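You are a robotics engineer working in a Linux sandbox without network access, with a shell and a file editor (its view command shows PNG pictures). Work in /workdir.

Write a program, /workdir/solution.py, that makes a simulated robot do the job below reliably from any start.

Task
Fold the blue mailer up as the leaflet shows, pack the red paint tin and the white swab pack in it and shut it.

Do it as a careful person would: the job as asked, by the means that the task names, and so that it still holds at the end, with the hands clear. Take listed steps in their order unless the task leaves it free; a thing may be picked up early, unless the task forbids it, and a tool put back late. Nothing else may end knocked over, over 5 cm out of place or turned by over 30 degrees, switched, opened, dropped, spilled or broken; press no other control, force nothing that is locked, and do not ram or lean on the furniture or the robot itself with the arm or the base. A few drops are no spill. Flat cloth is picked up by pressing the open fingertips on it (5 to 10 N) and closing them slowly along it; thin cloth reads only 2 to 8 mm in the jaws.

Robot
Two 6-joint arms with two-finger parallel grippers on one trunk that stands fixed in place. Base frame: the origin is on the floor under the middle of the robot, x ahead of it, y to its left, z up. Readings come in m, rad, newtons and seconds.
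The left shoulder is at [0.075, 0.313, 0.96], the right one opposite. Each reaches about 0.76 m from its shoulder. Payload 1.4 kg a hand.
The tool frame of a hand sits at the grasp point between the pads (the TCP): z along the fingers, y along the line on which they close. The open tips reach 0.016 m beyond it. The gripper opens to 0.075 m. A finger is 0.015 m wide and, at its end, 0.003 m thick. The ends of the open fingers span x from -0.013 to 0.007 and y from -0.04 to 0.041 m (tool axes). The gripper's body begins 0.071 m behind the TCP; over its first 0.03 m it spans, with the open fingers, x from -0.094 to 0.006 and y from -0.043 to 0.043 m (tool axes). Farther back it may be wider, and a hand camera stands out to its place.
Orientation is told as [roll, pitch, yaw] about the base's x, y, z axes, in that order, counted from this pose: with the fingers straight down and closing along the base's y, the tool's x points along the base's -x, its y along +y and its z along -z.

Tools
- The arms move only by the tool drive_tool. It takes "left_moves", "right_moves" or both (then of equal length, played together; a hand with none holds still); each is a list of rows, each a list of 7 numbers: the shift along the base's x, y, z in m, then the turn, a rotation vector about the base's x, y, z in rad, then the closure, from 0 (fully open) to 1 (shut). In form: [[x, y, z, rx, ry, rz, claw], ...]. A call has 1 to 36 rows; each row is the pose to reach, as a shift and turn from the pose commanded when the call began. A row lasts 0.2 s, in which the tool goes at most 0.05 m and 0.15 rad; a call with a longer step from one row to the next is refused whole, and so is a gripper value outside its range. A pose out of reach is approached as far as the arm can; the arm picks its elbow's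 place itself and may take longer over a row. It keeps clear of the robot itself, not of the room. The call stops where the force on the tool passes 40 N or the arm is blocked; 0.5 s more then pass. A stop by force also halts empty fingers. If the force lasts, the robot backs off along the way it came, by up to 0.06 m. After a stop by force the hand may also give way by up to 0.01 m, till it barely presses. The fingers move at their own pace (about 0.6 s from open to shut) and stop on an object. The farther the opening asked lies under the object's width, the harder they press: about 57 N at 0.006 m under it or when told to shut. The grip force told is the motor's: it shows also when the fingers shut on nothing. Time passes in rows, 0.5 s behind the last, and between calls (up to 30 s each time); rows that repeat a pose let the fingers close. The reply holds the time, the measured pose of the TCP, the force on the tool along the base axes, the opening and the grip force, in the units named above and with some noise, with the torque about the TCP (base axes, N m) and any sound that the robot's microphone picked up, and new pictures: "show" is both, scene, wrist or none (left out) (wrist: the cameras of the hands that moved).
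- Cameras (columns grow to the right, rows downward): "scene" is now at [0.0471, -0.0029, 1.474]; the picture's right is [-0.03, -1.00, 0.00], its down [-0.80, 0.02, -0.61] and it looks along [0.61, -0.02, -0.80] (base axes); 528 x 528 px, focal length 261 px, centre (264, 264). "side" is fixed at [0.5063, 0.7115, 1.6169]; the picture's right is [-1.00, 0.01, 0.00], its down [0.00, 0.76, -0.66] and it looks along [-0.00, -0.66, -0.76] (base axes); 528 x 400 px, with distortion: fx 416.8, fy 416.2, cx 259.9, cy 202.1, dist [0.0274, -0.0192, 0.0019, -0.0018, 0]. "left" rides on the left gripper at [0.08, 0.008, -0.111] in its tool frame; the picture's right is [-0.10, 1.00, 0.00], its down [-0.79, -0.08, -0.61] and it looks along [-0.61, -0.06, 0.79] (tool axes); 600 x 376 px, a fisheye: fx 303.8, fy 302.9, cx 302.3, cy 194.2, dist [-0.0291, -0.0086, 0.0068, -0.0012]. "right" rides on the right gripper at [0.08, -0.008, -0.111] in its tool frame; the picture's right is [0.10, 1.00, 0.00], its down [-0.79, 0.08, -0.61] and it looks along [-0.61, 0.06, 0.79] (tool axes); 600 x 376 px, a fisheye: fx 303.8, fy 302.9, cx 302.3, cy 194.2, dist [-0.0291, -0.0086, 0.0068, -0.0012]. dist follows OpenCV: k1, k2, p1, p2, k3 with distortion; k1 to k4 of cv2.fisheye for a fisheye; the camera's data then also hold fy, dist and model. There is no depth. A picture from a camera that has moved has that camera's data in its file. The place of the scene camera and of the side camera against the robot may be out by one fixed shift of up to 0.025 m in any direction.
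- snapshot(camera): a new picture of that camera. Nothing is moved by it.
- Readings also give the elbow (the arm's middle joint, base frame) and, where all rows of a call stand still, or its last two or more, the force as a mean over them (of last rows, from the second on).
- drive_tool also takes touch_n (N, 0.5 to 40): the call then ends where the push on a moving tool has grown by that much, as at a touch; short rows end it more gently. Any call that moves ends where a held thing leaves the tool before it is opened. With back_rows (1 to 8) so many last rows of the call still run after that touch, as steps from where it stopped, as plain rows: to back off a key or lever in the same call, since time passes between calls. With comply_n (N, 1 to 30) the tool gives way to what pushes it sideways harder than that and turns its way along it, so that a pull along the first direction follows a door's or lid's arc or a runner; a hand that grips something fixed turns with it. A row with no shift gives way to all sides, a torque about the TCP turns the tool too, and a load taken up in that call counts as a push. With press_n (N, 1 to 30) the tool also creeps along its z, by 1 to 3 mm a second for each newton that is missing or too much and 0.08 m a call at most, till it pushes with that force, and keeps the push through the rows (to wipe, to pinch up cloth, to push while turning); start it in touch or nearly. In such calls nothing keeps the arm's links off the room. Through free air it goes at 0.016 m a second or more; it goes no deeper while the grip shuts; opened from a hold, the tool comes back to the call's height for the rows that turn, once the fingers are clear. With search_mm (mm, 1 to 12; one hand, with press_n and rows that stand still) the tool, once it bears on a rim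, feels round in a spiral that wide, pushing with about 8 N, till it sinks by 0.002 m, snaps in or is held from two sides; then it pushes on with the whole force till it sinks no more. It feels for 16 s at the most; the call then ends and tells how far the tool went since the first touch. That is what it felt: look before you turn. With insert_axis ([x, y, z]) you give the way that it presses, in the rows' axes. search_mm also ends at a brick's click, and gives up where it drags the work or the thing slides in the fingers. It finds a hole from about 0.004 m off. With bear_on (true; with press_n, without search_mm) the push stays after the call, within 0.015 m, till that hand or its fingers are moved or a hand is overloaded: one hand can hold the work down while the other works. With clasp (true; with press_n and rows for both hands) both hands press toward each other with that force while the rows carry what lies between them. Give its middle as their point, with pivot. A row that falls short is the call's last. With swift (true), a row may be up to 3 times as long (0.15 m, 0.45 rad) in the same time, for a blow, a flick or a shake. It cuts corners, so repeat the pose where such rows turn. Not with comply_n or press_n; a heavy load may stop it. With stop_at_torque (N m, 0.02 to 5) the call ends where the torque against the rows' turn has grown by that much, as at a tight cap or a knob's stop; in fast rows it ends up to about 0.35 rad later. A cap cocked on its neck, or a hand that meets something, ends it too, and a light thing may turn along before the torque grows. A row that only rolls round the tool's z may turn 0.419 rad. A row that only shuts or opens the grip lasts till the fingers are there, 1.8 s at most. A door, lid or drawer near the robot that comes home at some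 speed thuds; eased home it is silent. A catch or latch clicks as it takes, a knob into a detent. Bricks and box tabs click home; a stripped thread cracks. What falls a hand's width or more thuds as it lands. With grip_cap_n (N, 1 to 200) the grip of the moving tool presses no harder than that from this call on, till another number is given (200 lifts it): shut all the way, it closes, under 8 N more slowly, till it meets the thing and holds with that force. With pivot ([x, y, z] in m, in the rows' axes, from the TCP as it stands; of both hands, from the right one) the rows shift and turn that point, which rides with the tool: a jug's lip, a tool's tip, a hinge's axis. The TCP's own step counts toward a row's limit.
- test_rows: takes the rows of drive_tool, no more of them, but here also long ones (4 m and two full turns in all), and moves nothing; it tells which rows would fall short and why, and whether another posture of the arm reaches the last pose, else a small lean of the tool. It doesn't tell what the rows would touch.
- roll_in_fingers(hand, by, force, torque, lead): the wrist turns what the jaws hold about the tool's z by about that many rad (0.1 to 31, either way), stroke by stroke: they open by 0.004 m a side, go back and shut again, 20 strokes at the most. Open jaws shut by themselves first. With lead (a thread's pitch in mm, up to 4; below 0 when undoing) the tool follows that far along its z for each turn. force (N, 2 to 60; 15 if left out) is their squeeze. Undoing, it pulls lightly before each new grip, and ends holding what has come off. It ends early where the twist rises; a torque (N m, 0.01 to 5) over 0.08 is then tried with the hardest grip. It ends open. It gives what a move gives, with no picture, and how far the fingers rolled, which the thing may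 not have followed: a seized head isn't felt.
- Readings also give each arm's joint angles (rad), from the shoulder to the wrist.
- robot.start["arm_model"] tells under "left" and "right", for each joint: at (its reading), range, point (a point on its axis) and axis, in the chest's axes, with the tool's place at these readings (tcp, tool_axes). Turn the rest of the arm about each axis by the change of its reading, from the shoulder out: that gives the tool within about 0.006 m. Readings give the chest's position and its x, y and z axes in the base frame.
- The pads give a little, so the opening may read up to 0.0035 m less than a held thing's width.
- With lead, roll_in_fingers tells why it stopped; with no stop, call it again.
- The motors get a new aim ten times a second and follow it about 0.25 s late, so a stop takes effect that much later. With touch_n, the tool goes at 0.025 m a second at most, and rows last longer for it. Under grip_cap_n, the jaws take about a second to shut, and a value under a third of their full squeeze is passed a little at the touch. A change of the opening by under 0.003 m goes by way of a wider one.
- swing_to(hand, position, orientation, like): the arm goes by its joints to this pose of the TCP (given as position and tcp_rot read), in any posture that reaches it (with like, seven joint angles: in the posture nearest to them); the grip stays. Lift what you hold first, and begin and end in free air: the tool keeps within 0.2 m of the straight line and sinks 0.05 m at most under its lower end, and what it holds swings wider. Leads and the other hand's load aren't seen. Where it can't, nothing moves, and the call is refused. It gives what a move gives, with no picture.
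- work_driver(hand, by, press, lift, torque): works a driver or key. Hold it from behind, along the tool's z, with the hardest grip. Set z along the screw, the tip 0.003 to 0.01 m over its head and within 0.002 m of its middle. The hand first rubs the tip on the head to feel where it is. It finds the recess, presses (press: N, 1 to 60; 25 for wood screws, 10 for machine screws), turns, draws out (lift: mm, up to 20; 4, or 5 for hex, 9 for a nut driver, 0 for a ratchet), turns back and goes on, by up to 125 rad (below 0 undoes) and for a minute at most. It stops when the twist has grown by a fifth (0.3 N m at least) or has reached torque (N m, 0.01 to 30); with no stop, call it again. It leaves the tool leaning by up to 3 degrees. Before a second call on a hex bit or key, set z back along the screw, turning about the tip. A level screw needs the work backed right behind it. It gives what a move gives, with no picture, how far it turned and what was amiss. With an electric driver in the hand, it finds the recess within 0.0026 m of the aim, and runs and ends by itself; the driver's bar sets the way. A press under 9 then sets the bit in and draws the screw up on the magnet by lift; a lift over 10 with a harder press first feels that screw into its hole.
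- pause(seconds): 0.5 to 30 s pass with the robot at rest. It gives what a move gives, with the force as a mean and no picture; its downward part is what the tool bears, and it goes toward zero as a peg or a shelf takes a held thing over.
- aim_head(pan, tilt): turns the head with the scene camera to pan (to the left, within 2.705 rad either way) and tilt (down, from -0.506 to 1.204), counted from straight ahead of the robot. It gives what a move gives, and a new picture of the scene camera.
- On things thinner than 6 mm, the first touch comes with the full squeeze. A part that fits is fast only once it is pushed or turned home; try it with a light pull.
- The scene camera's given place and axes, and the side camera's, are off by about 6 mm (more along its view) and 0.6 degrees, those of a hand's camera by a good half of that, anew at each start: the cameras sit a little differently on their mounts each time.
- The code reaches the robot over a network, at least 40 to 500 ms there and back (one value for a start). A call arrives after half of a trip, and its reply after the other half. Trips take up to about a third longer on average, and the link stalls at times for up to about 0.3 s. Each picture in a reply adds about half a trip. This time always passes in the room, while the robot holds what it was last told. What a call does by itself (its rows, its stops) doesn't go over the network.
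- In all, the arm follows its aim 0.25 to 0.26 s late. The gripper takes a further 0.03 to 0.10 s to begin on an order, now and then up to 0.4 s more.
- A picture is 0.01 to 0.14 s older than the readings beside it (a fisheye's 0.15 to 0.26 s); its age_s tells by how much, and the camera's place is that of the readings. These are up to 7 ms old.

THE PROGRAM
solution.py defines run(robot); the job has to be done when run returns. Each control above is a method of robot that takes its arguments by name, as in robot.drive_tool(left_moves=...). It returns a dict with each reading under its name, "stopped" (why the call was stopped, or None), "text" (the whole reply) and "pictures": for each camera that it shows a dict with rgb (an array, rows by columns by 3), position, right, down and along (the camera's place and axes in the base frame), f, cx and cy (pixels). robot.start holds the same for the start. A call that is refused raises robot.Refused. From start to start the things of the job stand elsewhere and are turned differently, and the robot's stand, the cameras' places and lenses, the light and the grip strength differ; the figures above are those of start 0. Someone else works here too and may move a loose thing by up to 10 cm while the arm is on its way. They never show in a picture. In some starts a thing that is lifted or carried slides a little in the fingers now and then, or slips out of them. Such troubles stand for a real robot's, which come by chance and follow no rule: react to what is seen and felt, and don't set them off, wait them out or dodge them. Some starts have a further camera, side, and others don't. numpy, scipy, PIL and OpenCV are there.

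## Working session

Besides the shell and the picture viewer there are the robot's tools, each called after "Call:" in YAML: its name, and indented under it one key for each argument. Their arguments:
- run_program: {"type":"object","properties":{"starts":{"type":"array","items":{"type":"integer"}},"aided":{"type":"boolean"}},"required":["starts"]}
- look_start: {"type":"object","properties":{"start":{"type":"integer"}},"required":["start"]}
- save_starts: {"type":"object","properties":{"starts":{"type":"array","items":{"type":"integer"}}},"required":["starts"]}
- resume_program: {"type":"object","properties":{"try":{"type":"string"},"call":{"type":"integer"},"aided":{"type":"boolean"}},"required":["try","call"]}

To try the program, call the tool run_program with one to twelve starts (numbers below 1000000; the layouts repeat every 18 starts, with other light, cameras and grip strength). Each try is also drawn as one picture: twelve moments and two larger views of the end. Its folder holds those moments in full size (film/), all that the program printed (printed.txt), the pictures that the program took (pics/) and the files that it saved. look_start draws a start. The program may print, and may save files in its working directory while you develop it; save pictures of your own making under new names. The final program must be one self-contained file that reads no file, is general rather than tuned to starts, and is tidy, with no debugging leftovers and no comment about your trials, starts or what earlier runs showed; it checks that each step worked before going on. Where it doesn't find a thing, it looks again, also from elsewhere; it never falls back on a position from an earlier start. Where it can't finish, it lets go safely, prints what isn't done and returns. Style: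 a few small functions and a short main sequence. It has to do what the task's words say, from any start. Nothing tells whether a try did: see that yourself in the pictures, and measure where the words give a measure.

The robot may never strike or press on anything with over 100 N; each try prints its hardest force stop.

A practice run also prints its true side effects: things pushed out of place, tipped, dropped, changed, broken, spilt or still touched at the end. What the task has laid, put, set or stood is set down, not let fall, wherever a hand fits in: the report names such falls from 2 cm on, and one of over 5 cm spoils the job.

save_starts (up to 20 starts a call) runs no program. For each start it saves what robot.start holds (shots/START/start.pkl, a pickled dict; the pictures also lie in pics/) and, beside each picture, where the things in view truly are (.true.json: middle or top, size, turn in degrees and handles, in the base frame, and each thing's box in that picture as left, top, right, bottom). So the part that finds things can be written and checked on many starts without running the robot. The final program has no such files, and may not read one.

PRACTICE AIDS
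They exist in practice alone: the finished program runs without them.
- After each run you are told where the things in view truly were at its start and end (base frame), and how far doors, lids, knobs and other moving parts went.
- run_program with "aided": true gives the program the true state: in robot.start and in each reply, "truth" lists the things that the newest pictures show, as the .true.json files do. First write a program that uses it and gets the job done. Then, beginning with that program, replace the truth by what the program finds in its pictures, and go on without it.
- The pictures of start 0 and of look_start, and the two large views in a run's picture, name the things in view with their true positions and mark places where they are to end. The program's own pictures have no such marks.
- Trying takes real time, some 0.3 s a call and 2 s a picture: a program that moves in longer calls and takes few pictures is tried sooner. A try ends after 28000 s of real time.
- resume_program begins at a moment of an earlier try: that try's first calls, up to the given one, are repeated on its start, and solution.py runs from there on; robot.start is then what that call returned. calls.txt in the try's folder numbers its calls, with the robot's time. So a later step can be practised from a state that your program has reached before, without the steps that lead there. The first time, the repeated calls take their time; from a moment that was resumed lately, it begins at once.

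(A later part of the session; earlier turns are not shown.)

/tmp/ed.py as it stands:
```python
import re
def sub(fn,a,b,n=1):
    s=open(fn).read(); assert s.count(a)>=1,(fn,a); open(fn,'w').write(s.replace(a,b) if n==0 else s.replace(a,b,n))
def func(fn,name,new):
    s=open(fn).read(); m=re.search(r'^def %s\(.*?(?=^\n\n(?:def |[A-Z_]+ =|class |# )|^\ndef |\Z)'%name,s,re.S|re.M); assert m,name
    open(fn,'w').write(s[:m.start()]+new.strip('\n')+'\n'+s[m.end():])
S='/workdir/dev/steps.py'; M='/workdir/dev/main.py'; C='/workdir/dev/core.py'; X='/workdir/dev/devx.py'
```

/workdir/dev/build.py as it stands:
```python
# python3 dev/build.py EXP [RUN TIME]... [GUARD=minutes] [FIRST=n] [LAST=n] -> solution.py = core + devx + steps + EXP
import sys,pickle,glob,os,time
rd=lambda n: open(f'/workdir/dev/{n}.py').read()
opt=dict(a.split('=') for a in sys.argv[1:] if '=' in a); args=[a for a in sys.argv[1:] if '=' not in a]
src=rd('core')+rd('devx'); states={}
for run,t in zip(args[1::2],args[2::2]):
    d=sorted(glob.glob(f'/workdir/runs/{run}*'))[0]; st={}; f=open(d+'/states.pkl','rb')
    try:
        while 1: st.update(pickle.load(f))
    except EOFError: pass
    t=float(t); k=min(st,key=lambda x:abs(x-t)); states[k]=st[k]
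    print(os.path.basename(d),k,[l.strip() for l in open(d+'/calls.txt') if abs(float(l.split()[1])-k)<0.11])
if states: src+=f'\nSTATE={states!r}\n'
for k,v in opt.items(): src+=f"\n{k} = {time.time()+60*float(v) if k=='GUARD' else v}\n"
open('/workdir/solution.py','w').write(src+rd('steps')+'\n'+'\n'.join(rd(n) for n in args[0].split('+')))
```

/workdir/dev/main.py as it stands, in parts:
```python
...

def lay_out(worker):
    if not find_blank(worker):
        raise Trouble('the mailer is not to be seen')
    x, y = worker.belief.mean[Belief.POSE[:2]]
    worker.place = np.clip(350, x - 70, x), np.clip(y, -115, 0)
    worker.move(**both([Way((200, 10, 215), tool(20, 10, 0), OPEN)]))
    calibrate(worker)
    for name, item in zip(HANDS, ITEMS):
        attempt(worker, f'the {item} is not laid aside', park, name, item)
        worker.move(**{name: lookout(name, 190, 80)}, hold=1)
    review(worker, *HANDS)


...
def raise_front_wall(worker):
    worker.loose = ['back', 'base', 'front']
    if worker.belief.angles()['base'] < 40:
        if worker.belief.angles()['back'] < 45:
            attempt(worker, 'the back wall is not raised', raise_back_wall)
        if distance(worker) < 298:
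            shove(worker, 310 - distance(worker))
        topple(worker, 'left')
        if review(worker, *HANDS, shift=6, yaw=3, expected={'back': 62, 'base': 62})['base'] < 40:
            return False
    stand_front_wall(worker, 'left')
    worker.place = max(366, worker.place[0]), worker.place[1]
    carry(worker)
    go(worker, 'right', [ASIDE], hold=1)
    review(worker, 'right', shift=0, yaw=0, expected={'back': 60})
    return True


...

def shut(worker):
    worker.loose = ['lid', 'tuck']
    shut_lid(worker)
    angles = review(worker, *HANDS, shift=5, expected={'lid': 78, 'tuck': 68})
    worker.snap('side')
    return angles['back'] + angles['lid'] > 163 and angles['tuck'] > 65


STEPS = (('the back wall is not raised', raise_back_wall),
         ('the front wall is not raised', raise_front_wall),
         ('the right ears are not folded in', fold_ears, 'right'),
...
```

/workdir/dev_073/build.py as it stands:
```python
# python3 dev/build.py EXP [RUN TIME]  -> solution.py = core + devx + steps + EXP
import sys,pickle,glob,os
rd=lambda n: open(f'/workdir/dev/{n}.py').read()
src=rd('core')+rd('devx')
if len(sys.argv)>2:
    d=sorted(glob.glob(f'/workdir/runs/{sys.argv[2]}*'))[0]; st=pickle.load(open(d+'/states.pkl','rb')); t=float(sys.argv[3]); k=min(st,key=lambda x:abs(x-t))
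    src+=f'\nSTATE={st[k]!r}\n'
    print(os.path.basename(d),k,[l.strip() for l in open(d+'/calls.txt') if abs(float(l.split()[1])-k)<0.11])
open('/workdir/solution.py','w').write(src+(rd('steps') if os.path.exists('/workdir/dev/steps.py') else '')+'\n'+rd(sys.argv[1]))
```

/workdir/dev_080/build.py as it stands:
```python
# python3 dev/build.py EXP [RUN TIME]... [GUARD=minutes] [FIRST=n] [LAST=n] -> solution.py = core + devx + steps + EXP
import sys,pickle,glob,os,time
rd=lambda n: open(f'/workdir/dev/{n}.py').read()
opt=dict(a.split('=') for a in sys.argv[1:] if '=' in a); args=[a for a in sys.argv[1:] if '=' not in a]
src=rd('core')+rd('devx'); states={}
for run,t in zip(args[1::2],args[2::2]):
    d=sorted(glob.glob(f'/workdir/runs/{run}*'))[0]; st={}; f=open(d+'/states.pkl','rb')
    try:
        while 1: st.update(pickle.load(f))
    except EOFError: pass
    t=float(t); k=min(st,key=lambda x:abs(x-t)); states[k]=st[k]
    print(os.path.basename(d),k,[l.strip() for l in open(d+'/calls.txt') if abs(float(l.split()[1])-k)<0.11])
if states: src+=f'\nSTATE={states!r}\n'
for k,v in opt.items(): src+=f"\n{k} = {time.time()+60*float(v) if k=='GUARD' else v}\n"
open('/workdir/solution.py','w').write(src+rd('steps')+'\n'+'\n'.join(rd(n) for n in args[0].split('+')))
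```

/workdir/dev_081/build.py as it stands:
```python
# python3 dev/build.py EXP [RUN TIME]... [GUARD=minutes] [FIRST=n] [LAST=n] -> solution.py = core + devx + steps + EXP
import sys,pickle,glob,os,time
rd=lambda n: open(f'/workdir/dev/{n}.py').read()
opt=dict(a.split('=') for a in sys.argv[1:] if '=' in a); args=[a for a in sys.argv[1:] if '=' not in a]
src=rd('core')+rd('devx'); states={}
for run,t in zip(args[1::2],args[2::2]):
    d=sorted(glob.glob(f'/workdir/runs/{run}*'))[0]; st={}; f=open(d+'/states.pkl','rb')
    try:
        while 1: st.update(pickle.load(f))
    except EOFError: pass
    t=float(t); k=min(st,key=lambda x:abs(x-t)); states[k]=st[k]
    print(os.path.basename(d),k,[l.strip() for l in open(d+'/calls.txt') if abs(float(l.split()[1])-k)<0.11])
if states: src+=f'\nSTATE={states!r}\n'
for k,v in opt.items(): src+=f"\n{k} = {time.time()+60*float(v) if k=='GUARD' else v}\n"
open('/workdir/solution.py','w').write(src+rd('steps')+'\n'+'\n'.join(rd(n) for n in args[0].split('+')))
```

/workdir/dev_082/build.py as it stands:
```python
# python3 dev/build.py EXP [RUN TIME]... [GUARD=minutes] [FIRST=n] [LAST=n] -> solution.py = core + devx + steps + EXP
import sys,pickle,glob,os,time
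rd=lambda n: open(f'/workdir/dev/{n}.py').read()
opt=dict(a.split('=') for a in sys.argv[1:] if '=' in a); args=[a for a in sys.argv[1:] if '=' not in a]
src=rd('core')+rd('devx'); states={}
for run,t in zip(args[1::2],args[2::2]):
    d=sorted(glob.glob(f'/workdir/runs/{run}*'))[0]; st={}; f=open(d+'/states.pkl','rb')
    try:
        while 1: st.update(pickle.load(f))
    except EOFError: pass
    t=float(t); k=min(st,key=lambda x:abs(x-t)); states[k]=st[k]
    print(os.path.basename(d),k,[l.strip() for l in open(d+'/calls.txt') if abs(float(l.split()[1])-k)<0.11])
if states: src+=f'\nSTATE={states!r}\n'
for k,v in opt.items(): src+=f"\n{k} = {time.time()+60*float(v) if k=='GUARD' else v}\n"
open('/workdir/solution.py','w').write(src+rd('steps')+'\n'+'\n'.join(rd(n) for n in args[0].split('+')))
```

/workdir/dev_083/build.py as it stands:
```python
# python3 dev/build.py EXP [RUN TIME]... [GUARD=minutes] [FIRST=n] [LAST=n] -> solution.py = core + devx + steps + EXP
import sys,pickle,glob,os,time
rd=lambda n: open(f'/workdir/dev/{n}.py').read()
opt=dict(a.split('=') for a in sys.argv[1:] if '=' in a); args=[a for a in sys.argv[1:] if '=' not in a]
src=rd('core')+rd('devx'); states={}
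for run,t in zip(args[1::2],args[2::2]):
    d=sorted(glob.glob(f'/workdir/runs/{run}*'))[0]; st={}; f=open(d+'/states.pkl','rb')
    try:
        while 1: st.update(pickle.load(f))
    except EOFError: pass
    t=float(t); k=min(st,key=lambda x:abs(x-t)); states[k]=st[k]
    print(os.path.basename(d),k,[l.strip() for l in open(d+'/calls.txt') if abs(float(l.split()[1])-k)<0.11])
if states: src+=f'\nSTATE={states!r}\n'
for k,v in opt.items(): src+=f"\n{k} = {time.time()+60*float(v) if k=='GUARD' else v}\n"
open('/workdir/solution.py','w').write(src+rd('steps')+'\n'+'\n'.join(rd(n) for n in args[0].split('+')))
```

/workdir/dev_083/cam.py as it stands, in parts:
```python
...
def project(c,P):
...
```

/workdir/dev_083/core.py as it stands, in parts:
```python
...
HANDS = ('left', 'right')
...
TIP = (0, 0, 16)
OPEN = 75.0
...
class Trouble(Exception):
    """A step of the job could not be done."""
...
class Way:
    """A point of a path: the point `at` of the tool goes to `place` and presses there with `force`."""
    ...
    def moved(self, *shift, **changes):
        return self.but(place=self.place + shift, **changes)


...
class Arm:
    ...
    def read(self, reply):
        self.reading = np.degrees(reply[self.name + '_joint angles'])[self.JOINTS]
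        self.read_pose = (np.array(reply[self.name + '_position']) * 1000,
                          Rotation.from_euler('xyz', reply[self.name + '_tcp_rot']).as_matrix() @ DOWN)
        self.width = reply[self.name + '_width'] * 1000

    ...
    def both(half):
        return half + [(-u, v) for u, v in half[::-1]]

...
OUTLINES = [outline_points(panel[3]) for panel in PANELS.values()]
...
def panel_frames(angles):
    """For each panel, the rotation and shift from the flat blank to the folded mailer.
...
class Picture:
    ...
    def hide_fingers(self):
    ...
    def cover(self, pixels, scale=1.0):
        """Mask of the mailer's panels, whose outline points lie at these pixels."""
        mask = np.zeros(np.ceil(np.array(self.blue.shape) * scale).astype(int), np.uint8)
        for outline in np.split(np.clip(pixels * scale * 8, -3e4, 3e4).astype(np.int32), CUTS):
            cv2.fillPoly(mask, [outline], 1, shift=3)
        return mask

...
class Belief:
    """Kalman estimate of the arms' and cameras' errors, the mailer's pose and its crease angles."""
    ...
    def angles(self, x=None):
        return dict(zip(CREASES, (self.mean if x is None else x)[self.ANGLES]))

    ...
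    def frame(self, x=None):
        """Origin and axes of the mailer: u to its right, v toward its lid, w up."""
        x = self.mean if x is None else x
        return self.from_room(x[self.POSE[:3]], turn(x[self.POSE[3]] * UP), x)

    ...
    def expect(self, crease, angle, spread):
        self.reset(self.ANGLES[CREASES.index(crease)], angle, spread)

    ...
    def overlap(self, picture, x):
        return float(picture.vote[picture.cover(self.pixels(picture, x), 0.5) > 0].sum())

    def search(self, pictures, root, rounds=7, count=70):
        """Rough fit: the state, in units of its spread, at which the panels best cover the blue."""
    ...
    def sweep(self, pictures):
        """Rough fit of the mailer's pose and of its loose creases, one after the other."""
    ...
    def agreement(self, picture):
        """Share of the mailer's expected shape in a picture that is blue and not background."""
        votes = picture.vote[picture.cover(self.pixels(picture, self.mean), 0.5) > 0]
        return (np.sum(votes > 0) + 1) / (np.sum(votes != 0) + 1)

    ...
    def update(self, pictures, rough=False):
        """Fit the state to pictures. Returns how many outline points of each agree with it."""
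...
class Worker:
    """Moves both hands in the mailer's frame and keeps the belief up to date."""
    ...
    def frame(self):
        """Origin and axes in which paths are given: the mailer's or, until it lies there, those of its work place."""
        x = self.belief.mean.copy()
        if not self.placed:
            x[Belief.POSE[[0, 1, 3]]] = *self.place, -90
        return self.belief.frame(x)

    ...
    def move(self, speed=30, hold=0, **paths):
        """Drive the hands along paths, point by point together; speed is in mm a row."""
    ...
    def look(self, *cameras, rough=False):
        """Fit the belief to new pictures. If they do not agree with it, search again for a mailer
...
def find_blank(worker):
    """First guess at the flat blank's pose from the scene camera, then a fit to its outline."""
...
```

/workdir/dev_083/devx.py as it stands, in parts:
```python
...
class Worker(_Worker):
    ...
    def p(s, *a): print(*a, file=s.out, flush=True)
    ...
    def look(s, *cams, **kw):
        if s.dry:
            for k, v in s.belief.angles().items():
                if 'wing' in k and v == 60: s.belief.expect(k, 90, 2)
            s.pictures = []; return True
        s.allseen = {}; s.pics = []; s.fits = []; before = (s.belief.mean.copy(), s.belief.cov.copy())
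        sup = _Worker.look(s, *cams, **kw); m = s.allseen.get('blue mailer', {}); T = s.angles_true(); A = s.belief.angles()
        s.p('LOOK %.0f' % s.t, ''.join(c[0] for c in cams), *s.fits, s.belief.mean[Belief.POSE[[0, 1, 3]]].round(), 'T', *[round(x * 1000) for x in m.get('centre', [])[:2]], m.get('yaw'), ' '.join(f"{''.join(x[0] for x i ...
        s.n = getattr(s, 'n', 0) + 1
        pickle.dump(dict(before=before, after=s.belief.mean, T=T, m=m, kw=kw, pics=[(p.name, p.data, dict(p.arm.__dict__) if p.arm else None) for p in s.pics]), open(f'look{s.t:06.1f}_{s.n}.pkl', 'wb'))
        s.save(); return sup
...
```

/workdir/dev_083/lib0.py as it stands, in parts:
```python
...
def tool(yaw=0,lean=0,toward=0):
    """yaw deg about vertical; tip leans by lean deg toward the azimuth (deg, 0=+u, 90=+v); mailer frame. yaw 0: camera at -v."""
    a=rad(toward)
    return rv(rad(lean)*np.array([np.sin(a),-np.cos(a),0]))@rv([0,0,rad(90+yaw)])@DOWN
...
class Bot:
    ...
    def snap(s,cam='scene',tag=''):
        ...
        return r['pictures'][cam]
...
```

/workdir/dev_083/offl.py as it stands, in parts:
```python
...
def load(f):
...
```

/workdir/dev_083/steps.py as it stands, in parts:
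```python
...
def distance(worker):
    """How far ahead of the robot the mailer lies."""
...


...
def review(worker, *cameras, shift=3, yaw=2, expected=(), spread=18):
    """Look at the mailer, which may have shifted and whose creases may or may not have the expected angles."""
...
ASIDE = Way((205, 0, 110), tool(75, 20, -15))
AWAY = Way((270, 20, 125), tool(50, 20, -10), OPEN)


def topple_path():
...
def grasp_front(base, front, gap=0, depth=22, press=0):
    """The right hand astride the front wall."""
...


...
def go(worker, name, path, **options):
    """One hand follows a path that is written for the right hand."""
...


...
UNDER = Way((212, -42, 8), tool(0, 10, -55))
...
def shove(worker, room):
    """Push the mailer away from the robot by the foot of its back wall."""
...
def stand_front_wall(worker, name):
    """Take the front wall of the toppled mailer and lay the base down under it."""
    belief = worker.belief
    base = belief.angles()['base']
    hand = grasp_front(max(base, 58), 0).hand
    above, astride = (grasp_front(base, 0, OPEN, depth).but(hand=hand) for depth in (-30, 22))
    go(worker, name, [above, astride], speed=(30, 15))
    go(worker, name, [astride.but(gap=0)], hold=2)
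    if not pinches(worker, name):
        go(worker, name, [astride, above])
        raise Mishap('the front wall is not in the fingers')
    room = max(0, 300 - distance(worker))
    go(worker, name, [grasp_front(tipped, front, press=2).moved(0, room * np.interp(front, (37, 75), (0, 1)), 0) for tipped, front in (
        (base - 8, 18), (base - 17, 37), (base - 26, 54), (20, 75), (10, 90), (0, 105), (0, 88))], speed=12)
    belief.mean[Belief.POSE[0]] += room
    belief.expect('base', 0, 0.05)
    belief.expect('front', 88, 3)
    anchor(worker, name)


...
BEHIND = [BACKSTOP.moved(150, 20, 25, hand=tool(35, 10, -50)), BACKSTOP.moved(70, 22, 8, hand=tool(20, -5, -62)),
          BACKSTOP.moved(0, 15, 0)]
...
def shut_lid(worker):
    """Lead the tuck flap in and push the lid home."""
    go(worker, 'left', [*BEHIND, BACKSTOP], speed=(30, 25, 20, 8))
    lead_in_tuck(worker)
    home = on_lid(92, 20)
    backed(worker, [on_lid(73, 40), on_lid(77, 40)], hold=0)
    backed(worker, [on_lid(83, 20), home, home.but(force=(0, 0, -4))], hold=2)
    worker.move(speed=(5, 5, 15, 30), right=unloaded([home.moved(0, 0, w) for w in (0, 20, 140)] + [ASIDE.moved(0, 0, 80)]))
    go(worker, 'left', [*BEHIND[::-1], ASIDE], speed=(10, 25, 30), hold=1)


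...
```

```bash
cd /workdir; cat dev/offl.py; cat > /tmp/o5.py <<'E'
import pickle,glob,numpy as np
G={}; exec(open('/workdir/dev/core.py').read(),G)
for r in sorted(glob.glob('/workdir/runs/08[23]_start*')):
    fs=sorted(glob.glob(r+'/look*.pkl')); out=[]
    for f in fs[4:9]:
        d=pickle.load(open(f,'rb'))
        if not d['m'] or d['T'].get('base',0)>3: continue
        b=G['Belief'](); b.mean=d['after']; out.append((round(b.frame()[0][0]-d['m']['centre'][0]*1000),round(b.mean[42]-d['m']['centre'][0]*1000)))
    print(r[14:],out)
E
python3 /tmp/o5.py
```

```text
# offline replay of looks: from offl import *
import pickle,glob,time,sys,numpy as np,os
exec(open('/workdir/dev/core.py').read())
np.set_printoptions(precision=1,suppress=True,linewidth=200)
def load(f):
    d=pickle.load(open(f,'rb')); B=Belief(); n=len(d['before'][0]); B.mean[:n],B.cov[:n,:n]=d['before']; P=[]
    for name,data,ad in d['pics']:
        a=None
        if ad: a=Arm.__new__(Arm); a.__dict__.update(ad)
        P.append(Picture(name,data,a))
    return B,P,d
def short(k): return ''.join(x[0] for x in k.split()) if ' ' in k else k
def overlay(B,P,fn='/workdir/pics/a.png'):
    ims=[]
    for p in P:
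        im=p.data['rgb'].copy(); px=B.pixels(p,B.mean); s=1
        if p.name=='scene': im=cv2.resize(im[130:350,124:404],(480,376),interpolation=cv2.INTER_CUBIC); px=(px-[124,130])*[480/280,376/220]
        for o in np.split(px,CUTS): cv2.polylines(im,[np.clip(o*8,-3e4,3e4).astype(np.int32)],True,(255,255,0),1,cv2.LINE_AA,3)
        ims.append(im if p.name=='scene' else im[::-1,::-1])
    im=np.concatenate(ims,1)
    if fn: cv2.imwrite(fn,im[...,::-1])
    return im
082_start12 [(-7, -3), (-7, -4), (-7, -3), (-7, -4), (-8, -4)]
082_start17 [(-5, -2), (-4, -3), (-5, -3), (-6, -4)]
082_start18 [(-5, -2), (-7, -3), (-6, -3), (-5, -2)]
082_start19 [(-2, 1), (-2, 1), (-2, 1), (-3, 0)]
082_start22 [(7, 7), (7, 6), (7, 6), (6, 6)]
082_start25 [(-3, 1), (-4, 0), (-3, 1), (-3, 0)]
082_start26 [(-8, -8), (-9, -9), (-9, -8), (-9, -8), (-8, -7)]
082_start29 [(-2, 2), (-3, 1), (-3, 1), (-2, 1), (-2, 2)]
082_start31 []
082_start33 [(5, 5), (4, 4), (5, 5), (5, 5), (4, 6)]
082_start34 [(7, 7), (6, 7), (7, 8), (8, 8), (8, 7)]
082_start6 [(-6, -4), (-8, -5), (-10, -6), (-9, -5), (-10, -6)]
083_start18 [(-5, -2), (-7, -4), (-6, -3), (-7, -3), (-6, -3)]
083_start20 [(9, 10), (7, 10), (7, 11), (7, 9), (8, 11)]
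083_start21 [(-6, -3), (-7, -3), (-6, -2), (-7, -4), (-8, -4)]
083_start26 [(-10, -9), (-10, -9), (-10, -8), (-9, -8)]
083_start31 [(-2, 1), (-2, 1), (-1, 2), (-3, 1), (-3, 0)]
083_start34 [(7, 7), (6, 6), (7, 6), (7, 7), (6, 7)]
083_start35 [(-3, -2), (-4, -3), (-4, -3), (-5, -3), (-5, -4)]
083_start41 [(3, 4), (0, 3), (1, 3), (0, 3)]
083_start45 [(-16, -11), (-16, -12), (-15, -11), (-16, -12), (-16, -12)]
083_start46 [(6, 10), (4, 8), (7, 9), (6, 8)]
083_start50 [(-7, -4), (-8, -4), (-7, -3), (-6, -3), (-7, -4)]
083_start6 [(-5, -3), (-7, -4), (-10, -6), (-10, -6), (-11, -6)]
```

```bash
cd /workdir; cat > /tmp/e2.py <<'E'
exec(open('/tmp/ed.py').read())
sub(M,"""        if distance(worker) < 298:
            shove(worker, 310 - distance(worker))""","""        if distance(worker) < 296:
            shove(worker, 305 - distance(worker))""")
sub(S,'''    """Take the front wall of the toppled mailer and lay the base down under it."""''','''    """Take the front wall of the toppled mailer and lay the base down under it. The hand draws the mailer
    forward at first, so that the rising lid catches on nothing behind it."""''')
sub(S,"""    go(worker, name, [grasp_front(tipped, front, press=2).moved(0, room * np.interp(front, (37, 75), (0, 1)), 0) for tipped, front in (
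        (base - 8, 18), (base - 17, 37), (base - 26, 54), (20, 75), (10, 90), (0, 105), (0, 88))], speed=12)""","""    go(worker, name, [grasp_front(tipped, front, press=2).moved(0, np.interp(front, (37, 75), (-10, room)), 0)
                      for tipped, front in ((base - 8, 18), (base - 17, 37), (base - 26, 54), (20, 75), (10, 90),
                                            (0, 105), (0, 88))], speed=12)""")
E
python3 /tmp/e2.py; cat > /tmp/o6.py <<'E'
import sys; sys.path.insert(0,'/workdir/dev')
from offl import *
from multiprocessing import Pool
import re
cv2.setNumThreads(1)
def job(f):
    out=[]
    for (l,ls,t,ts) in ((78,18,68,18),(70,22,80,28),(66,20,85,22)):
        B,P,d=load(f); B.expect('lid',l,ls); B.expect('tuck',t,ts)
        w=Worker.__new__(Worker); w.belief=B; w.arms={}; pics={p.name:p for p in P}; w.picture=lambda n:pics[n]
        ok=w.look(*pics); a=B.angles(); out.append('%4.0f %4.0f %s'%(a['back']+a['lid']-90,a['tuck'],'' if ok else 'X'))
    T=d['T']; return f[14:30]+' true %4.0f %4.0f | '%(T.get('back',0)+T.get('lid',0)-90,T.get('tuck',0))+' | '.join(out)
fs=[]
for r in sorted(glob.glob('/workdir/runs/08[123]_start*')):
    s=open(r+'/out.txt').read()
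    if '== shut' not in s: continue
    m=re.search(r'LOOK (\d+)',s[s.index('== shut'):])
    if m: fs+=[f for f in glob.glob(r+'/look*.pkl') if abs(float(os.path.basename(f)[4:10])-float(m[1]))<0.6]
print('\n'.join(Pool(12).map(job,fs)))
E
time python3 /tmp/o6.py
```

```text
081_start17/look true   92   83 |   85   86  |   85   87  |   85   86 
081_start18/look true  -34   36 |   50   40  |   50   39  |   50   39 
081_start23/look true   92   82 |   87   82  |   86   83  |   86   83 
081_start27/look true   92   83 |   93   79  |   85   88  |   87   84 
081_start29/look true  -48   74 |   93   78  |   40   83  |   38   79 
081_start3/look0 true   92   83 |   85   85  |   85   94  |   85   87 
081_start32/look true  -34   38 |   48   45  |   65  -23  |   61   99 
082_start12/look true   85   89 |   99   78  |   95   81  |   95   81 
082_start17/look true   -7   92 |   93   80  |   80   92  |   80  100 
082_start18/look true  -36   79 |   48   79  |   48   79  |   47   81 
082_start19/look true   84   90 |  106   73  |   84   96  |   84   87 
082_start22/look true   83   89 |   94   78  |   83   90  |   83   87 
082_start25/look true   80   91 |  100   77  |   81   91  |   81   91 
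082_start26/look true  -38   78 |   49   78  |   49   80  |   49   78 
082_start29/look true   82   90 |  100   77  |   83   86  |   83   87 
082_start33/look true   77   91 |   78   89  |   78  101  |   76  114 
082_start34/look true  -45   77 |  106   74  |   83   93  |   53   98 
082_start6/look0 true   70   93 |   87   80  |   71  108  |   56  103 
083_start18/look true   52   34 |   53   32  |   62   -4  |   54   28 
083_start20/look true   52   32 |   50   37  |   80   87  |   70   93 
083_start21/look true  -40   82 |   95   78  |   44   84  |   87   83 
083_start26/look true  -35   37 |   50   44  |   64  -14  |   53   35 
083_start31/look true  -36   41 |   55   35  |   67  -12  |   57   31 
083_start35/look true   92   85 |  108   74  |   86   94  |   86   94 
083_start41/look true   92   82 |   86   83  |   86   84  |   87   83 
083_start50/look true  -33   35 |   51   40  |   64   -9  |   65   96 
083_start6/look0 true   53   34 |   53   32  |   63  -11  |   54   30 
real	1m32.291s
user	2m58.899s
sys	0m1.160s
```

```bash
cd /workdir; cat > /tmp/o6.py <<'E'
import sys; sys.path.insert(0,'/workdir/dev')
from offl import *
from multiprocessing import Pool
import re
cv2.setNumThreads(1)
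def job(f):
    out=[]
    for (l,t) in ((88,86),(54,80),(54,35)):
        B,P,d=load(f); B.expect('lid',l,7); B.expect('tuck',t,7)
        B.sweep(P); sup=[B.update([p])[0] for p in P]; a=B.angles()
        out.append('%3.0f %3.0f s%d a%.2f o%.0f'%(a['back']+a['lid']-90,a['tuck'],sum(sup),np.mean([B.agreement(p) for p in P]),sum(B.overlap(p,B.mean)/np.sqrt(np.sum(p.vote>0)+500) for p in P)))
    T=d['T']; return f[14:26]+' true %4.0f %4.0f | '%(T.get('back',86)+T.get('lid',0)-90,T.get('tuck',0))+' | '.join(out)
fs=[]
for r in sorted(glob.glob('/workdir/runs/08[123]_start*')):
    s=open(r+'/out.txt').read()
    if '== shut' not in s: continue
    m=re.search(r'LOOK (\d+)',s[s.index('== shut'):])
    if m: fs+=[f for f in glob.glob(r+'/look*.pkl') if abs(float(os.path.basename(f)[4:10])-float(m[1]))<0.6]
print('\n'.join(Pool(4).map(job,fs)))
E
nproc; time python3 /tmp/o6.py
```

```text
2
081_start17/ true   92   83 |  86  86 s558 a0.94 o82 |  54  97 s525 a0.92 o79 |  32  31 s543 a0.93 o81
081_start18/ true   52   36 |  80  86 s452 a0.95 o81 |  50  42 s452 a0.96 o88 |  52  34 s487 a0.95 o88
081_start23/ true   92   82 |  86  83 s577 a0.94 o87 |  31  94 s523 a0.93 o85 |  31  33 s511 a0.93 o86
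081_start27/ true   92   83 |  86  84 s561 a0.95 o82 |  47  96 s519 a0.93 o80 |  32  31 s557 a0.94 o82
081_start29/ true   38   74 |  76  92 s492 a0.95 o79 |  34  76 s538 a0.95 o80 |  37  39 s494 a0.94 o78
081_start3/l true   92   83 |  90  90 s520 a0.95 o81 |  47  97 s513 a0.92 o78 |  32  30 s550 a0.94 o80
081_start32/ true   52   38 |  78  92 s489 a0.93 o74 |  47  48 s510 a0.93 o80 |  50  39 s549 a0.92 o80
082_start12/ true   85   89 |  93  82 s552 a0.94 o78 |  32  90 s544 a0.93 o77 |  32  31 s534 a0.93 o78
082_start17/ true   79   92 |  81  92 s554 a0.95 o82 |  32  89 s560 a0.94 o81 |  32  34 s557 a0.94 o82
082_start18/ true   50   79 |  66  92 s448 a0.96 o91 |  48  80 s493 a0.96 o93 |  40  35 s431 a0.95 o90
082_start19/ true   84   90 |  84  87 s535 a0.92 o78 |  30  86 s542 a0.91 o77 |  31  30 s552 a0.92 o78
082_start22/ true   83   89 |  83  87 s531 a0.96 o87 |  30  87 s551 a0.95 o86 |  31  32 s561 a0.95 o87
082_start25/ true   80   91 |  81  91 s575 a0.95 o84 |  32  94 s582 a0.94 o83 |  32  29 s586 a0.95 o84
082_start26/ true   48   78 |  61  98 s503 a0.95 o81 |  49  80 s529 a0.94 o84 |  39  38 s494 a0.93 o80
082_start29/ true   82   90 |  83  86 s535 a0.96 o84 |  44  94 s523 a0.94 o82 |  32  30 s568 a0.95 o83
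082_start33/ true   77   91 |  88  82 s516 a0.96 o84 |  30  91 s518 a0.95 o84 |  31  30 s501 a0.95 o83
082_start34/ true   41   77 |  90  86 s470 a0.93 o70 |  45  77 s445 a0.93 o70 |  44  35 s460 a0.93 o70
082_start6/l true   70   93 |  87  82 s484 a0.96 o83 |  60  96 s479 a0.96 o84 |  33  22 s473 a0.96 o83
083_start18/ true   52   34 |  69  94 s463 a0.95 o80 |  50  40 s481 a0.96 o86 |  53  33 s501 a0.95 o86
083_start20/ true   52   32 |  74  91 s493 a0.97 o80 |  49  40 s501 a0.97 o84 |  52  33 s491 a0.97 o83
083_start21/ true   46   82 |  87  84 s486 a0.94 o75 |  43  85 s478 a0.94 o76 |  37  33 s456 a0.94 o75
083_start26/ true   51   37 |  93  82 s522 a0.94 o72 |  50  44 s521 a0.94 o79 |  52  37 s542 a0.94 o79
083_start31/ true   50   41 |  94  83 s513 a0.96 o77 |  53  43 s518 a0.96 o85 |  55  35 s523 a0.95 o85
083_start35/ true   92   85 |  91  90 s543 a0.95 o76 |  32  92 s523 a0.93 o74 |  32  34 s543 a0.93 o75
083_start41/ true   92   82 |  87  84 s560 a0.95 o85 |  30  92 s541 a0.94 o84 |  31  30 s548 a0.94 o84
083_start50/ true   53   35 |  93  82 s557 a0.95 o75 |  50  42 s557 a0.95 o82 |  53  34 s574 a0.94 o82
083_start6/l true   53   34 |  68  92 s503 a0.94 o80 |  50  41 s498 a0.95 o87 |  53  32 s511 a0.95 o86
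real	1m35.523s
user	3m5.729s
sys	0m0.695s
```

```bash
cd /workdir; cat > /tmp/o7.py <<'E'
import sys; sys.path.insert(0,'/workdir/dev')
from offl import *
HINT={}; hint=lambda w,**k:w
exec(open('/workdir/dev/steps.py').read())
import itertools
f=sorted(glob.glob('/workdir/runs/083_start41/look*.pkl'))[-1]
B,P,d=load(f); B.mean=d['after'].copy(); p=P[1]; o,fr=B.frame(); p0,r0=p.read_pose
cam_p=(p.place-p0)@r0; cam_ax=p.axes@r0
def mask(ang,place,axes):
    pts=np.concatenate([flat@rot.T+shift for (rot,shift),(flat,_,_) in zip(panel_frames(ang).values(),OUTLINES)])
    return p.cover(p.project(pts,place,axes))
a=B.angles(); shut={**a,'lid':90,'tuck':90}; opn={**a,'lid':60,'tuck':80}
clear={}
for g in (0,75):
    p.width=g; p.clear=np.ones_like(p.clear); p.hide_fingers(); clear[g]=p.clear.copy()
res=[]
for u,v,w,yaw,pitch,tilt in itertools.product((205,),(0,50),(110,160),(0,25,50,75),(0,20,35),(-15,-35)):
    R=tool(yaw,pitch,tilt); tcp=np.array([u,v,w])-R@TIP; place=tcp+R@cam_p; axes=cam_ax@R.T
    diff=(mask(opn,place,axes)>0)&(mask(shut,place,axes)==0); c=np.array([0,-40,115]); hit=place+(c-place)*place[2]/max(1,place[2]-c[2])
    res.append((int((diff&(clear[75]>0)).sum()),int(diff.sum()),int((diff&(clear[0]>0)).sum()),(u,v,w,yaw,pitch,tilt),hit.round(),place.round()))
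for r in sorted(res,key=lambda r:-r[0])[:14]: print(r)
print([r for r in res if r[3] in((205,0,110,75,20,-15),(205,0,110,50,20,-15),(205,0,110,25,20,-15))])
E
python3 /tmp/o7.py
```

```text
(6381, 6381, 6381, (205, 0, 110, 0, 35, -35), array([-754.,  262.,    0.]), array([ 244., -138.,  152.]))
(5890, 5890, 5890, (205, 0, 110, 25, 35, -35), array([-1355.,   398.,     0.]), array([ 275., -129.,  138.]))
(4989, 4989, 4989, (205, 0, 110, 0, 35, -15), array([-544.,  194.,    0.]), array([ 227., -138.,  163.]))
(4916, 4979, 4979, (205, 0, 110, 25, 35, -15), array([-660.,  184.,    0.]), array([ 261., -129.,  160.]))
(4859, 4859, 4859, (205, 50, 110, 25, 35, -35), array([-1355.,   151.,     0.]), array([275., -79., 138.]))
(3632, 3632, 3632, (205, 50, 110, 0, 0, -15), array([-247.,  -50.,    0.]), array([245., -30., 229.]))
(3531, 3531, 3531, (205, 50, 110, 0, 35, -35), array([-754.,  107.,    0.]), array([244., -88., 152.]))
(3492, 4690, 4690, (205, 0, 110, 50, 35, -35), array([-1753.,   360.,     0.]), array([ 303., -109.,  135.]))
(3422, 3441, 3441, (205, 0, 110, 25, 20, -35), array([-689.,  120.,    0.]), array([ 293., -108.,  164.]))
(3380, 3380, 3380, (205, 50, 110, 50, 35, -35), array([-1753.,    71.,     0.]), array([303., -59., 135.]))
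(3359, 3359, 3359, (205, 0, 110, 0, 20, -35), array([-468.,   99.,    0.]), array([ 263., -118.,  180.]))
(3215, 3215, 3215, (205, 50, 110, 25, 0, -15), array([-301.,  -63.,    0.]), array([277., -19., 221.]))
(3126, 3126, 3126, (205, 50, 110, 25, 20, -15), array([-409.,  -13.,    0.]), array([269., -58., 191.]))
(2928, 2928, 2928, (205, 0, 160, 25, 35, -35), array([-431.,   99.,    0.]), array([ 275., -129.,  188.]))
[(2455, 2455, 2455, (205, 0, 110, 25, 20, -15), array([-409.,   63.,    0.]), array([ 269., -108.,  191.])), (176, 2278, 1966, (205, 0, 110, 50, 20, -15), array([-442.,   28.,    0.]), array([296., -86., 192.])), (0, 2445, 165, (205, 0, 110, 75, 20, -15), array([-425.,  -19.,    0.]), array([311., -55., 199.]))]
```

```bash
cd /workdir; cat > /tmp/e3.py <<'E'
exec(open('/tmp/ed.py').read())
sub(S,"""AWAY = Way((270, 20, 125), tool(50, 20, -10), OPEN)
""","""AWAY = Way((270, 20, 125), tool(50, 20, -10), OPEN)
OVERLOOK = Way((205, 50, 110), tool(10, 5, -15))
""")
sub(S,"""[ASIDE.moved(0, 0, 80)])
    go(worker, 'left', [*BEHIND[::-1], ASIDE], speed=(10, 25, 30), hold=1)""","""[OVERLOOK.moved(0, 0, 80), OVERLOOK])
    go(worker, 'left', [*BEHIND[::-1], OVERLOOK], speed=(10, 25, 30), hold=1)""")
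func(M,'shut','''
def shut(worker):
    worker.loose, angles = ['lid', 'tuck'], worker.belief.angles()
    if angles['back'] + angles['lid'] > 132:
        raise Trouble('the lid is not shut')
    shut_lid(worker)
    angles = review(worker, *HANDS, shift=5, expected={'lid': 76, 'tuck': 80}, spread=14)
    worker.snap('side')
    return angles['back'] + angles['lid'] > 163
''')
sub(M,"""def lay_out(worker):
    if not find_blank(worker):
        raise Trouble('the mailer is not to be seen')
""","""def seek_blank(worker):
    for pan in (0.0, 0.3, -0.3):
        if find_blank(worker):
            return
        worker.belief = Belief()
        worker.move(**both([AWAY.moved(60, 0, 90)]), hold=1)
        worker.robot.aim_head(pan=pan, tilt=0.92)
    if not find_blank(worker):
        raise Trouble('the mailer is not to be seen')


def lay_out(worker):
    seek_blank(worker)
""")
sub(X,"""                if 'wing' in k and v == 60: s.belief.expect(k, 90, 2)""","""                if 'wing' in k and v == 60 or k == 'lid' and v == 76: s.belief.expect(k, 90, 2)""")
E
python3 /tmp/e3.py; python3 dev/build.py main GUARD=48; (python3 dev/dry.py 9 q; python3 dev/dry.py 16 q) 2>&1 | tail -20 & python3 dev/dry.py 14 c 2>&1 | sed -n '/== shut/,$p' | cut -c1-200; wait
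```

```text
time 553
time 547
== shut
leg 527 {'l': [-2, 82, 48]} {} [l joint2 2]
leg 531 {'r': [0, -12, 188]} {'lid': 20, 'tuck': 50} [r tip/tuck -8]
leg 532 {'r': [0, -22, 168], 'l': [-2, 67, 48]} {'lid': 24, 'tuck': 75, 'back': 90} [r tip/tuck -6]
leg 536 {'r': [8, -33, 128], 'l': [-2, 67, 48]} {'back': 90, 'lid': 45, 'tuck': 105} [r tip/lid -13]
leg 537 {'r': [8, -34, 120], 'l': [-2, 67, 48]} {'back': 90, 'lid': 49, 'tuck': 111} [r tip/lid -12] [r tip/tuck -3] [r finger/lid -3] [r finger/tuck -3]
leg 538 {'r': [8, -40, 108], 'l': [-2, 67, 48]} {'back': 90} [r tip/lid -11] [r tip/tuck -8] [r finger/tuck -13] [r finger/lid -6] [r body/lid -6] [r body/tuck -7]
leg 539 {'r': [8, -45, 96], 'l': [-2, 67, 48]} {'back': 90} [r tip/lid -8] [r finger/lid -11] [r finger/tuck -13] [r body/lid -12] [r body/tuck -13]
leg 540 {'r': [8, -47, 83], 'l': [-2, 67, 48]} {'back': 90} [r finger/lid -13] [r finger/tuck -13] [r body/lid -13] [r body/tuck -13] [r cam/tuck -5] [hands 44]
leg 541 {'r': [8, -48, 75], 'l': [-2, 67, 48]} {'back': 90} [r finger/lid -13] [r body/lid -13] [r body/tuck -13] [r cam/tuck -10] [hands 43]
leg 542 {'r': [8, -51, 75], 'l': [-2, 67, 48]} {'back': 90} [r finger/lid -13] [r body/lid -13] [r body/tuck -13] [r cam/tuck -11] [hands 44]
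leg 543 {'r': [8, -9, 88], 'l': [-2, 67, 48]} {'lid': 74, 'back': 90} [r finger/lid -13] [r body/lid -11] [r body/tuck -13] [r cam/tuck 5] [r finger/tuck -13] [r tip/lid -12] [r tip/tuck -12]
leg 548 {'r': [8, -33, 65]} {'lid': 92} [r tip/lid -3]
leg 549 {'r': [8, -33, 85]} {} [r tip/lid -13] [r finger/lid -13] [r finger/tuck -13] [r body/tuck -13]
leg 550 {'r': [8, -33, 205]} {} [r finger/tuck -13] [r body/tuck -12] [r tip/tuck -11]
leg 553 {'l': [-2, 82, 48]} {} [l joint2 2]
```

```bash
cd /workdir
cp -r dev dev_084; python3 dev/build.py main GUARD=48
```

```text
(no output)
```

Call:
run_program:
  starts: [63,64,70,51,68,56,49,44,36,59,40,43]
  aided: true

```text
start 63: the program ran to its end; ended at 262 s after 114 calls; force stops 0; side effects: none; picture: runs/084_start63/film.png
truly, at the start (base frame, m): blue mailer middle [0.291, 0.026, 0.741], turned -127.0 degrees; red paint tin middle [0.37, 0.338, 0.749], turned 151.0 degrees; blue mailer inside top [0.294, 0.023, 0.743], turned -127.0 degrees; white swab pack middle [0.255, -0.275, 0.75], turned 14.0 degrees; blue mailer left inner wall middle [0.413, 0.187, 0.741], turned to 0.0 degrees (shut 90.0, open 0.0); blue mailer left wall top middle [0.391, 0.158, 0.741], turned to 0.0 degrees (shut 90.0, open 0.0); blue mailer left outer wall middle [0.37, 0.13, 0.741], turned to -0.0 degrees (shut 90.0, open 0.0); blue mailer left front ear middle [0.292, 0.177, 0.741], turned to -0.0 degrees (shut 90.0, open 0.0); blue mailer right outer wall middle [0.211, -0.079, 0.741], turned to -0.0 degrees (shut 90.0, open 0.0); blue mailer right back ear middle [0.289, -0.126, 0.741], turned to 0.0 degrees (shut 90.0, open 0.0); blue mailer left back ear middle [0.436, 0.068, 0.741], turned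 to 0.0 degrees (shut 90.0, open 0.0); blue mailer right wall top middle [0.19, -0.107, 0.741], turned to 0.0 degrees (shut 90.0, open 0.0); blue mailer back wall middle [0.364, -0.03, 0.741], turned to -0.0 degrees (shut 90.0, open 0.0); blue mailer right inner wall middle [0.168, -0.135, 0.741], turned to 0.0 degrees (shut 90.0, open 0.0); blue mailer right front ear middle [0.145, -0.016, 0.741], turned to -0.0 degrees (shut 90.0, open 0.0); blue mailer right lid wing middle [0.368, -0.173, 0.741], turned to 0.0 degrees (shut 90.0, open 0.0)
truly, at the end (base frame, m): blue mailer middle [0.238, 0.023, 0.742], turned -115.0 degrees; red paint tin middle [0.429, 0.306, 0.749], turned 179.0 degrees; blue mailer inside top [0.242, 0.021, 0.743], turned -115.0 degrees; white swab pack middle [0.431, -0.322, 0.75], turned -1.0 degrees; blue mailer right lid wing middle [0.328, -0.139, 0.825], turned to 31.3 degrees (shut 90.0, open 0.0); blue mailer left inner wall middle [0.324, 0.206, 0.742], turned to -0.0 degrees (shut 90.0, open 0.0); blue mailer left wall top middle [0.309, 0.174, 0.742], turned to 1.2 degrees (shut 90.0, open 0.0); blue mailer right back ear middle [0.263, -0.123, 0.76], turned to 0.1 degrees (shut 90.0, open 0.0); blue mailer left outer wall middle [0.294, 0.141, 0.742], turned to -0.0 degrees (shut 90.0, open 0.0); blue mailer left back ear middle [0.366, 0.096, 0.759], turned to -1.5 degrees (shut 90.0, open 0.0); blue mailer left front ear middle [0.208, 0.171, 0.742], turned to 1.2 degrees (shut 90.0, open 0.0); blue mailer right inner wall middle [0.152, -0.16, 0.742], turned to 0.0 degrees (shut 90.0, open 0.0); blue mailer right wall top middle [0.167, -0.128, 0.742], turned to 0.0 degrees (shut 90.0, open 0.0); blue mailer left lid wing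 middle [0.428, 0.056, 0.815], turned to 0.2 degrees (shut 90.0, open 0.0); blue mailer right outer wall middle [0.182, -0.096, 0.742], turned to 0.0 degrees (shut 90.0, open 0.0); blue mailer lid middle [0.38, -0.044, 0.815], turned to 0.5 degrees (shut 90.0, open 0.0)
truly, parts that move: blue mailer left inner wall turns from 90 (shut) to 0 (open) degrees: 0 at the start, 0 to 0 on the way, -0 at the end; blue mailer left wall top turns from 90 (shut) to 0 (open) degrees: 0 at the start, 0 to 1.6 on the way, 1.2 at the end; blue mailer left outer wall turns from 90 (shut) to 0 (open) degrees: -0 at the start, -0.2 to 0.1 on the way, -0 at the end; blue mailer left front ear turns from 90 (shut) to 0 (open) degrees: -0 at the start, -0 to 1.3 on the way, 1.2 at the end; blue mailer right outer wall turns from 90 (shut) to 0 (open) degrees: -0 at the start, -0 to 0.2 on the way, 0 at the end; blue mailer right back ear turns from 90 (shut) to 0 (open) degrees: 0 at the start, 0 to 0.2 on the way, 0.1 at the end; blue mailer left back ear turns from 90 (shut) to 0 (open) degrees: 0 at the start, -10.3 to 1.2 on the way, -1.5 at the end; blue mailer right wall top turns from 90 (shut) to 0 (open) degrees: 0 at the start, 0 to 0 on the way, 0 at the end
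Not done: the back wall is not raised

start 64: the program ran to its end; ended at 604 s after 349 calls; force stops 0; side effects: none; picture: runs/084_start64/film.png
truly, at the start (base frame, m): blue mailer middle [0.344, -0.004, 0.741], turned -76.0 degrees; red paint tin middle [0.382, 0.308, 0.749], turned 156.0 degrees; blue mailer inside top [0.348, -0.003, 0.743], turned -76.0 degrees; white swab pack middle [0.27, -0.332, 0.75], turned -10.0 degrees; blue mailer right front ear middle [0.287, -0.144, 0.741], turned to -0.0 degrees (shut 90.0, open 0.0); blue mailer left front ear middle [0.227, 0.091, 0.741], turned to -0.0 degrees (shut 90.0, open 0.0); blue mailer right outer wall middle [0.376, -0.131, 0.741], turned to -0.0 degrees (shut 90.0, open 0.0); blue mailer left outer wall middle [0.312, 0.123, 0.741], turned to -0.0 degrees (shut 90.0, open 0.0); blue mailer front wall middle [0.256, -0.027, 0.741], turned to 0.0 degrees (shut 90.0, open 0.0); blue mailer right wall top middle [0.385, -0.166, 0.741], turned to 0.0 degrees (shut 90.0, open 0.0); blue mailer left wall top middle [0.303, 0.157, 0.741], turned to 0.0 degrees (shut 90.0, open 0.0); blue mailer left inner wall middle [0.294, 0.192, 0.741], turned to 0.0 degrees (shut 90.0, open 0.0); blue mailer right inner wall middle [0.394, -0.2, 0.741], turned to 0.0 degrees (shut 90.0, open 0.0); blue mailer left back ear middle [0.402, 0.135, 0.741], turned to 0.0 degrees (shut 90.0, open 0.0); blue mailer right back ear middle [0.461, -0.1, 0.741], turned to 0.0 degrees (shut 90.0, open 0.0); blue mailer back wall middle [0.433, 0.018, 0.741], turned to -0.0 degrees (shut 90.0, open 0.0)
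truly, at the end (base frame, m): blue mailer right wall top middle [0.328, -0.094, 0.807], turned to 87.8 degrees (shut 90.0, open 0.0); blue mailer left wall top middle [0.328, 0.097, 0.807], turned to 88.3 degrees (shut 90.0, open 0.0); blue mailer right outer wall middle [0.328, -0.097, 0.774], turned to 89.5 degrees (shut 90.0, open 0.0); blue mailer right lid wing middle [0.334, -0.086, 0.78], turned to 89.1 degrees (shut 90.0, open 0.0); blue mailer left outer wall middle [0.328, 0.1, 0.774], turned to 89.5 degrees (shut 90.0, open 0.0); blue mailer left lid wing middle [0.335, 0.088, 0.78], turned to 89.7 degrees (shut 90.0, open 0.0); blue mailer right inner wall middle [0.328, -0.09, 0.775], turned to 91.6 degrees (shut 90.0, open 0.0); blue mailer left inner wall middle [0.328, 0.093, 0.775], turned to 91.1 degrees (shut 90.0, open 0.0); blue mailer right front ear middle [0.292, -0.094, 0.775], turned to 89.5 degrees (shut 90.0, open 0.0); blue mailer left front ear middle [0.292, 0.097, 0.775], turned to 89.5 degrees (shut 90.0, open 0.0); blue mailer back wall middle [0.389, 0.001, 0.774], turned to 86.1 degrees (shut 90.0, open 0.0); blue mailer lid middle [0.334, 0.001, 0.804], turned to 96.1 degrees (shut 90.0, open 0.0); blue mailer tuck flap middle [0.274, 0.001, 0.773], turned to 82.8 degrees (shut 90.0, open 0.0); blue mailer front wall middle [0.266, 0.001, 0.774], turned to 84.0 degrees (shut 90.0, open 0.0); mailer leaflet middle [0.744, -0.035, 0.873], turned -90.0 degrees
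truly, parts that move: blue mailer right front ear turns from 90 (shut) to 0 (open) degrees: -0 at the start, -0 to 169.8 on the way, 89.5 at the end; blue mailer left front ear turns from 90 (shut) to 0 (open) degrees: -0 at the start, -0 to 164.9 on the way, 89.5 at the end; blue mailer right outer wall turns from 90 (shut) to 0 (open) degrees: -0 at the start, -0 to 90.6 on the way, 89.5 at the end; blue mailer left outer wall turns from 90 (shut) to 0 (open) degrees: -0 at the start, -0.1 to 90.4 on the way, 89.5 at the end; blue mailer front wall turns from 90 (shut) to 0 (open) degrees: 0 at the start, 0 to 89.8 on the way, 84 at the end; blue mailer right wall top turns from 90 (shut) to 0 (open) degrees: 0 at the start, -0.1 to 90.3 on the way, 87.8 at the end; blue mailer left wall top turns from 90 (shut) to 0 (open) degrees: 0 at the start, 0 to 98.4 on the way, 88.3 at the end; blue mailer left inner wall turns from 90 (shut) to 0 (open) degrees: 0 at the start, 0 to 110.5 on the way, 91.1 at the end

start 70: the program ran to its end; ended at 625 s after 353 calls; force stops 1, the hardest at 40 N; side effects: none; picture: runs/084_start70/film.png
truly, at the start (base frame, m): blue mailer middle [0.321, -0.111, 0.741], turned -84.0 degrees; red paint tin middle [0.44, 0.133, 0.749], turned 76.0 degrees; blue mailer inside top [0.325, -0.11, 0.743], turned -84.0 degrees; white swab pack middle [0.331, -0.417, 0.75], turned -56.0 degrees; blue mailer right outer wall middle [0.335, -0.241, 0.741], turned to -0.0 degrees (shut 90.0, open 0.0); blue mailer right wall top middle [0.339, -0.277, 0.741], turned to 0.0 degrees (shut 90.0, open 0.0); blue mailer right front ear middle [0.244, -0.241, 0.741], turned to -0.0 degrees (shut 90.0, open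 0.0); blue mailer right inner wall middle [0.343, -0.312, 0.741], turned to 0.0 degrees (shut 90.0, open 0.0); blue mailer right back ear middle [0.424, -0.222, 0.741], turned to 0.0 degrees (shut 90.0, open 0.0); blue mailer front wall middle [0.231, -0.12, 0.741], turned to 0.0 degrees (shut 90.0, open 0.0); measuring jug middle [0.57, 0.55, 0.982], turned 100.0 degrees; blue mailer back wall middle [0.412, -0.101, 0.741], turned to -0.0 degrees (shut 90.0, open 0.0); blue mailer right lid wing middle [0.514, -0.202, 0.741], turned to 0.0 degrees (shut 90.0, open 0.0); sponge middle [0.45, 0.71, 0.926]; blue mailer lid middle [0.502, -0.092, 0.741], turned to -0.0 degrees (shut 90.0, open 0.0); blue mailer left front ear middle [0.219, 0.0, 0.741], turned to -0.0 degrees (shut 90.0, open 0.0)
truly, at the end (base frame, m): blue mailer middle [0.339, -0.061, 0.741], turned -100.0 degrees; blue mailer left wall top middle [0.355, 0.033, 0.807], turned to 82.7 degrees (shut 90.0, open 0.0); blue mailer left outer wall middle [0.355, 0.036, 0.774], turned to 89.6 degrees (shut 90.0, open 0.0); blue mailer right wall top middle [0.322, -0.155, 0.807], turned to 86.7 degrees (shut 90.0, open 0.0); blue mailer left inner wall middle [0.354, 0.029, 0.775], turned to 96.6 degrees (shut 90.0, open 0.0); blue mailer left lid wing middle [0.354, 0.025, 0.78], turned to 89.1 degrees (shut 90.0, open 0.0); blue mailer right outer wall middle [0.322, -0.158, 0.774], turned to 89.6 degrees (shut 90.0, open 0.0); blue mailer right lid wing middle [0.324, -0.147, 0.78], turned to 90.2 degrees (shut 90.0, open 0.0); blue mailer right inner wall middle [0.323, -0.151, 0.775], turned to 92.6 degrees (shut 90.0, open 0.0); blue mailer left front ear middle [0.319, 0.039, 0.775], turned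 to 89.5 degrees (shut 90.0, open 0.0); blue mailer right front ear middle [0.287, -0.149, 0.775], turned to 89.5 degrees (shut 90.0, open 0.0); blue mailer back wall middle [0.396, -0.071, 0.774], turned to 91.2 degrees (shut 90.0, open 0.0); blue mailer lid middle [0.339, -0.061, 0.804], turned to 91.1 degrees (shut 90.0, open 0.0); blue mailer tuck flap middle [0.283, -0.051, 0.773], turned to 88.3 degrees (shut 90.0, open 0.0); blue mailer front wall middle [0.277, -0.05, 0.774], turned to 83.9 degrees (shut 90.0, open 0.0); mailer leaflet middle [0.745, -0.114, 0.873], turned -87.0 degrees
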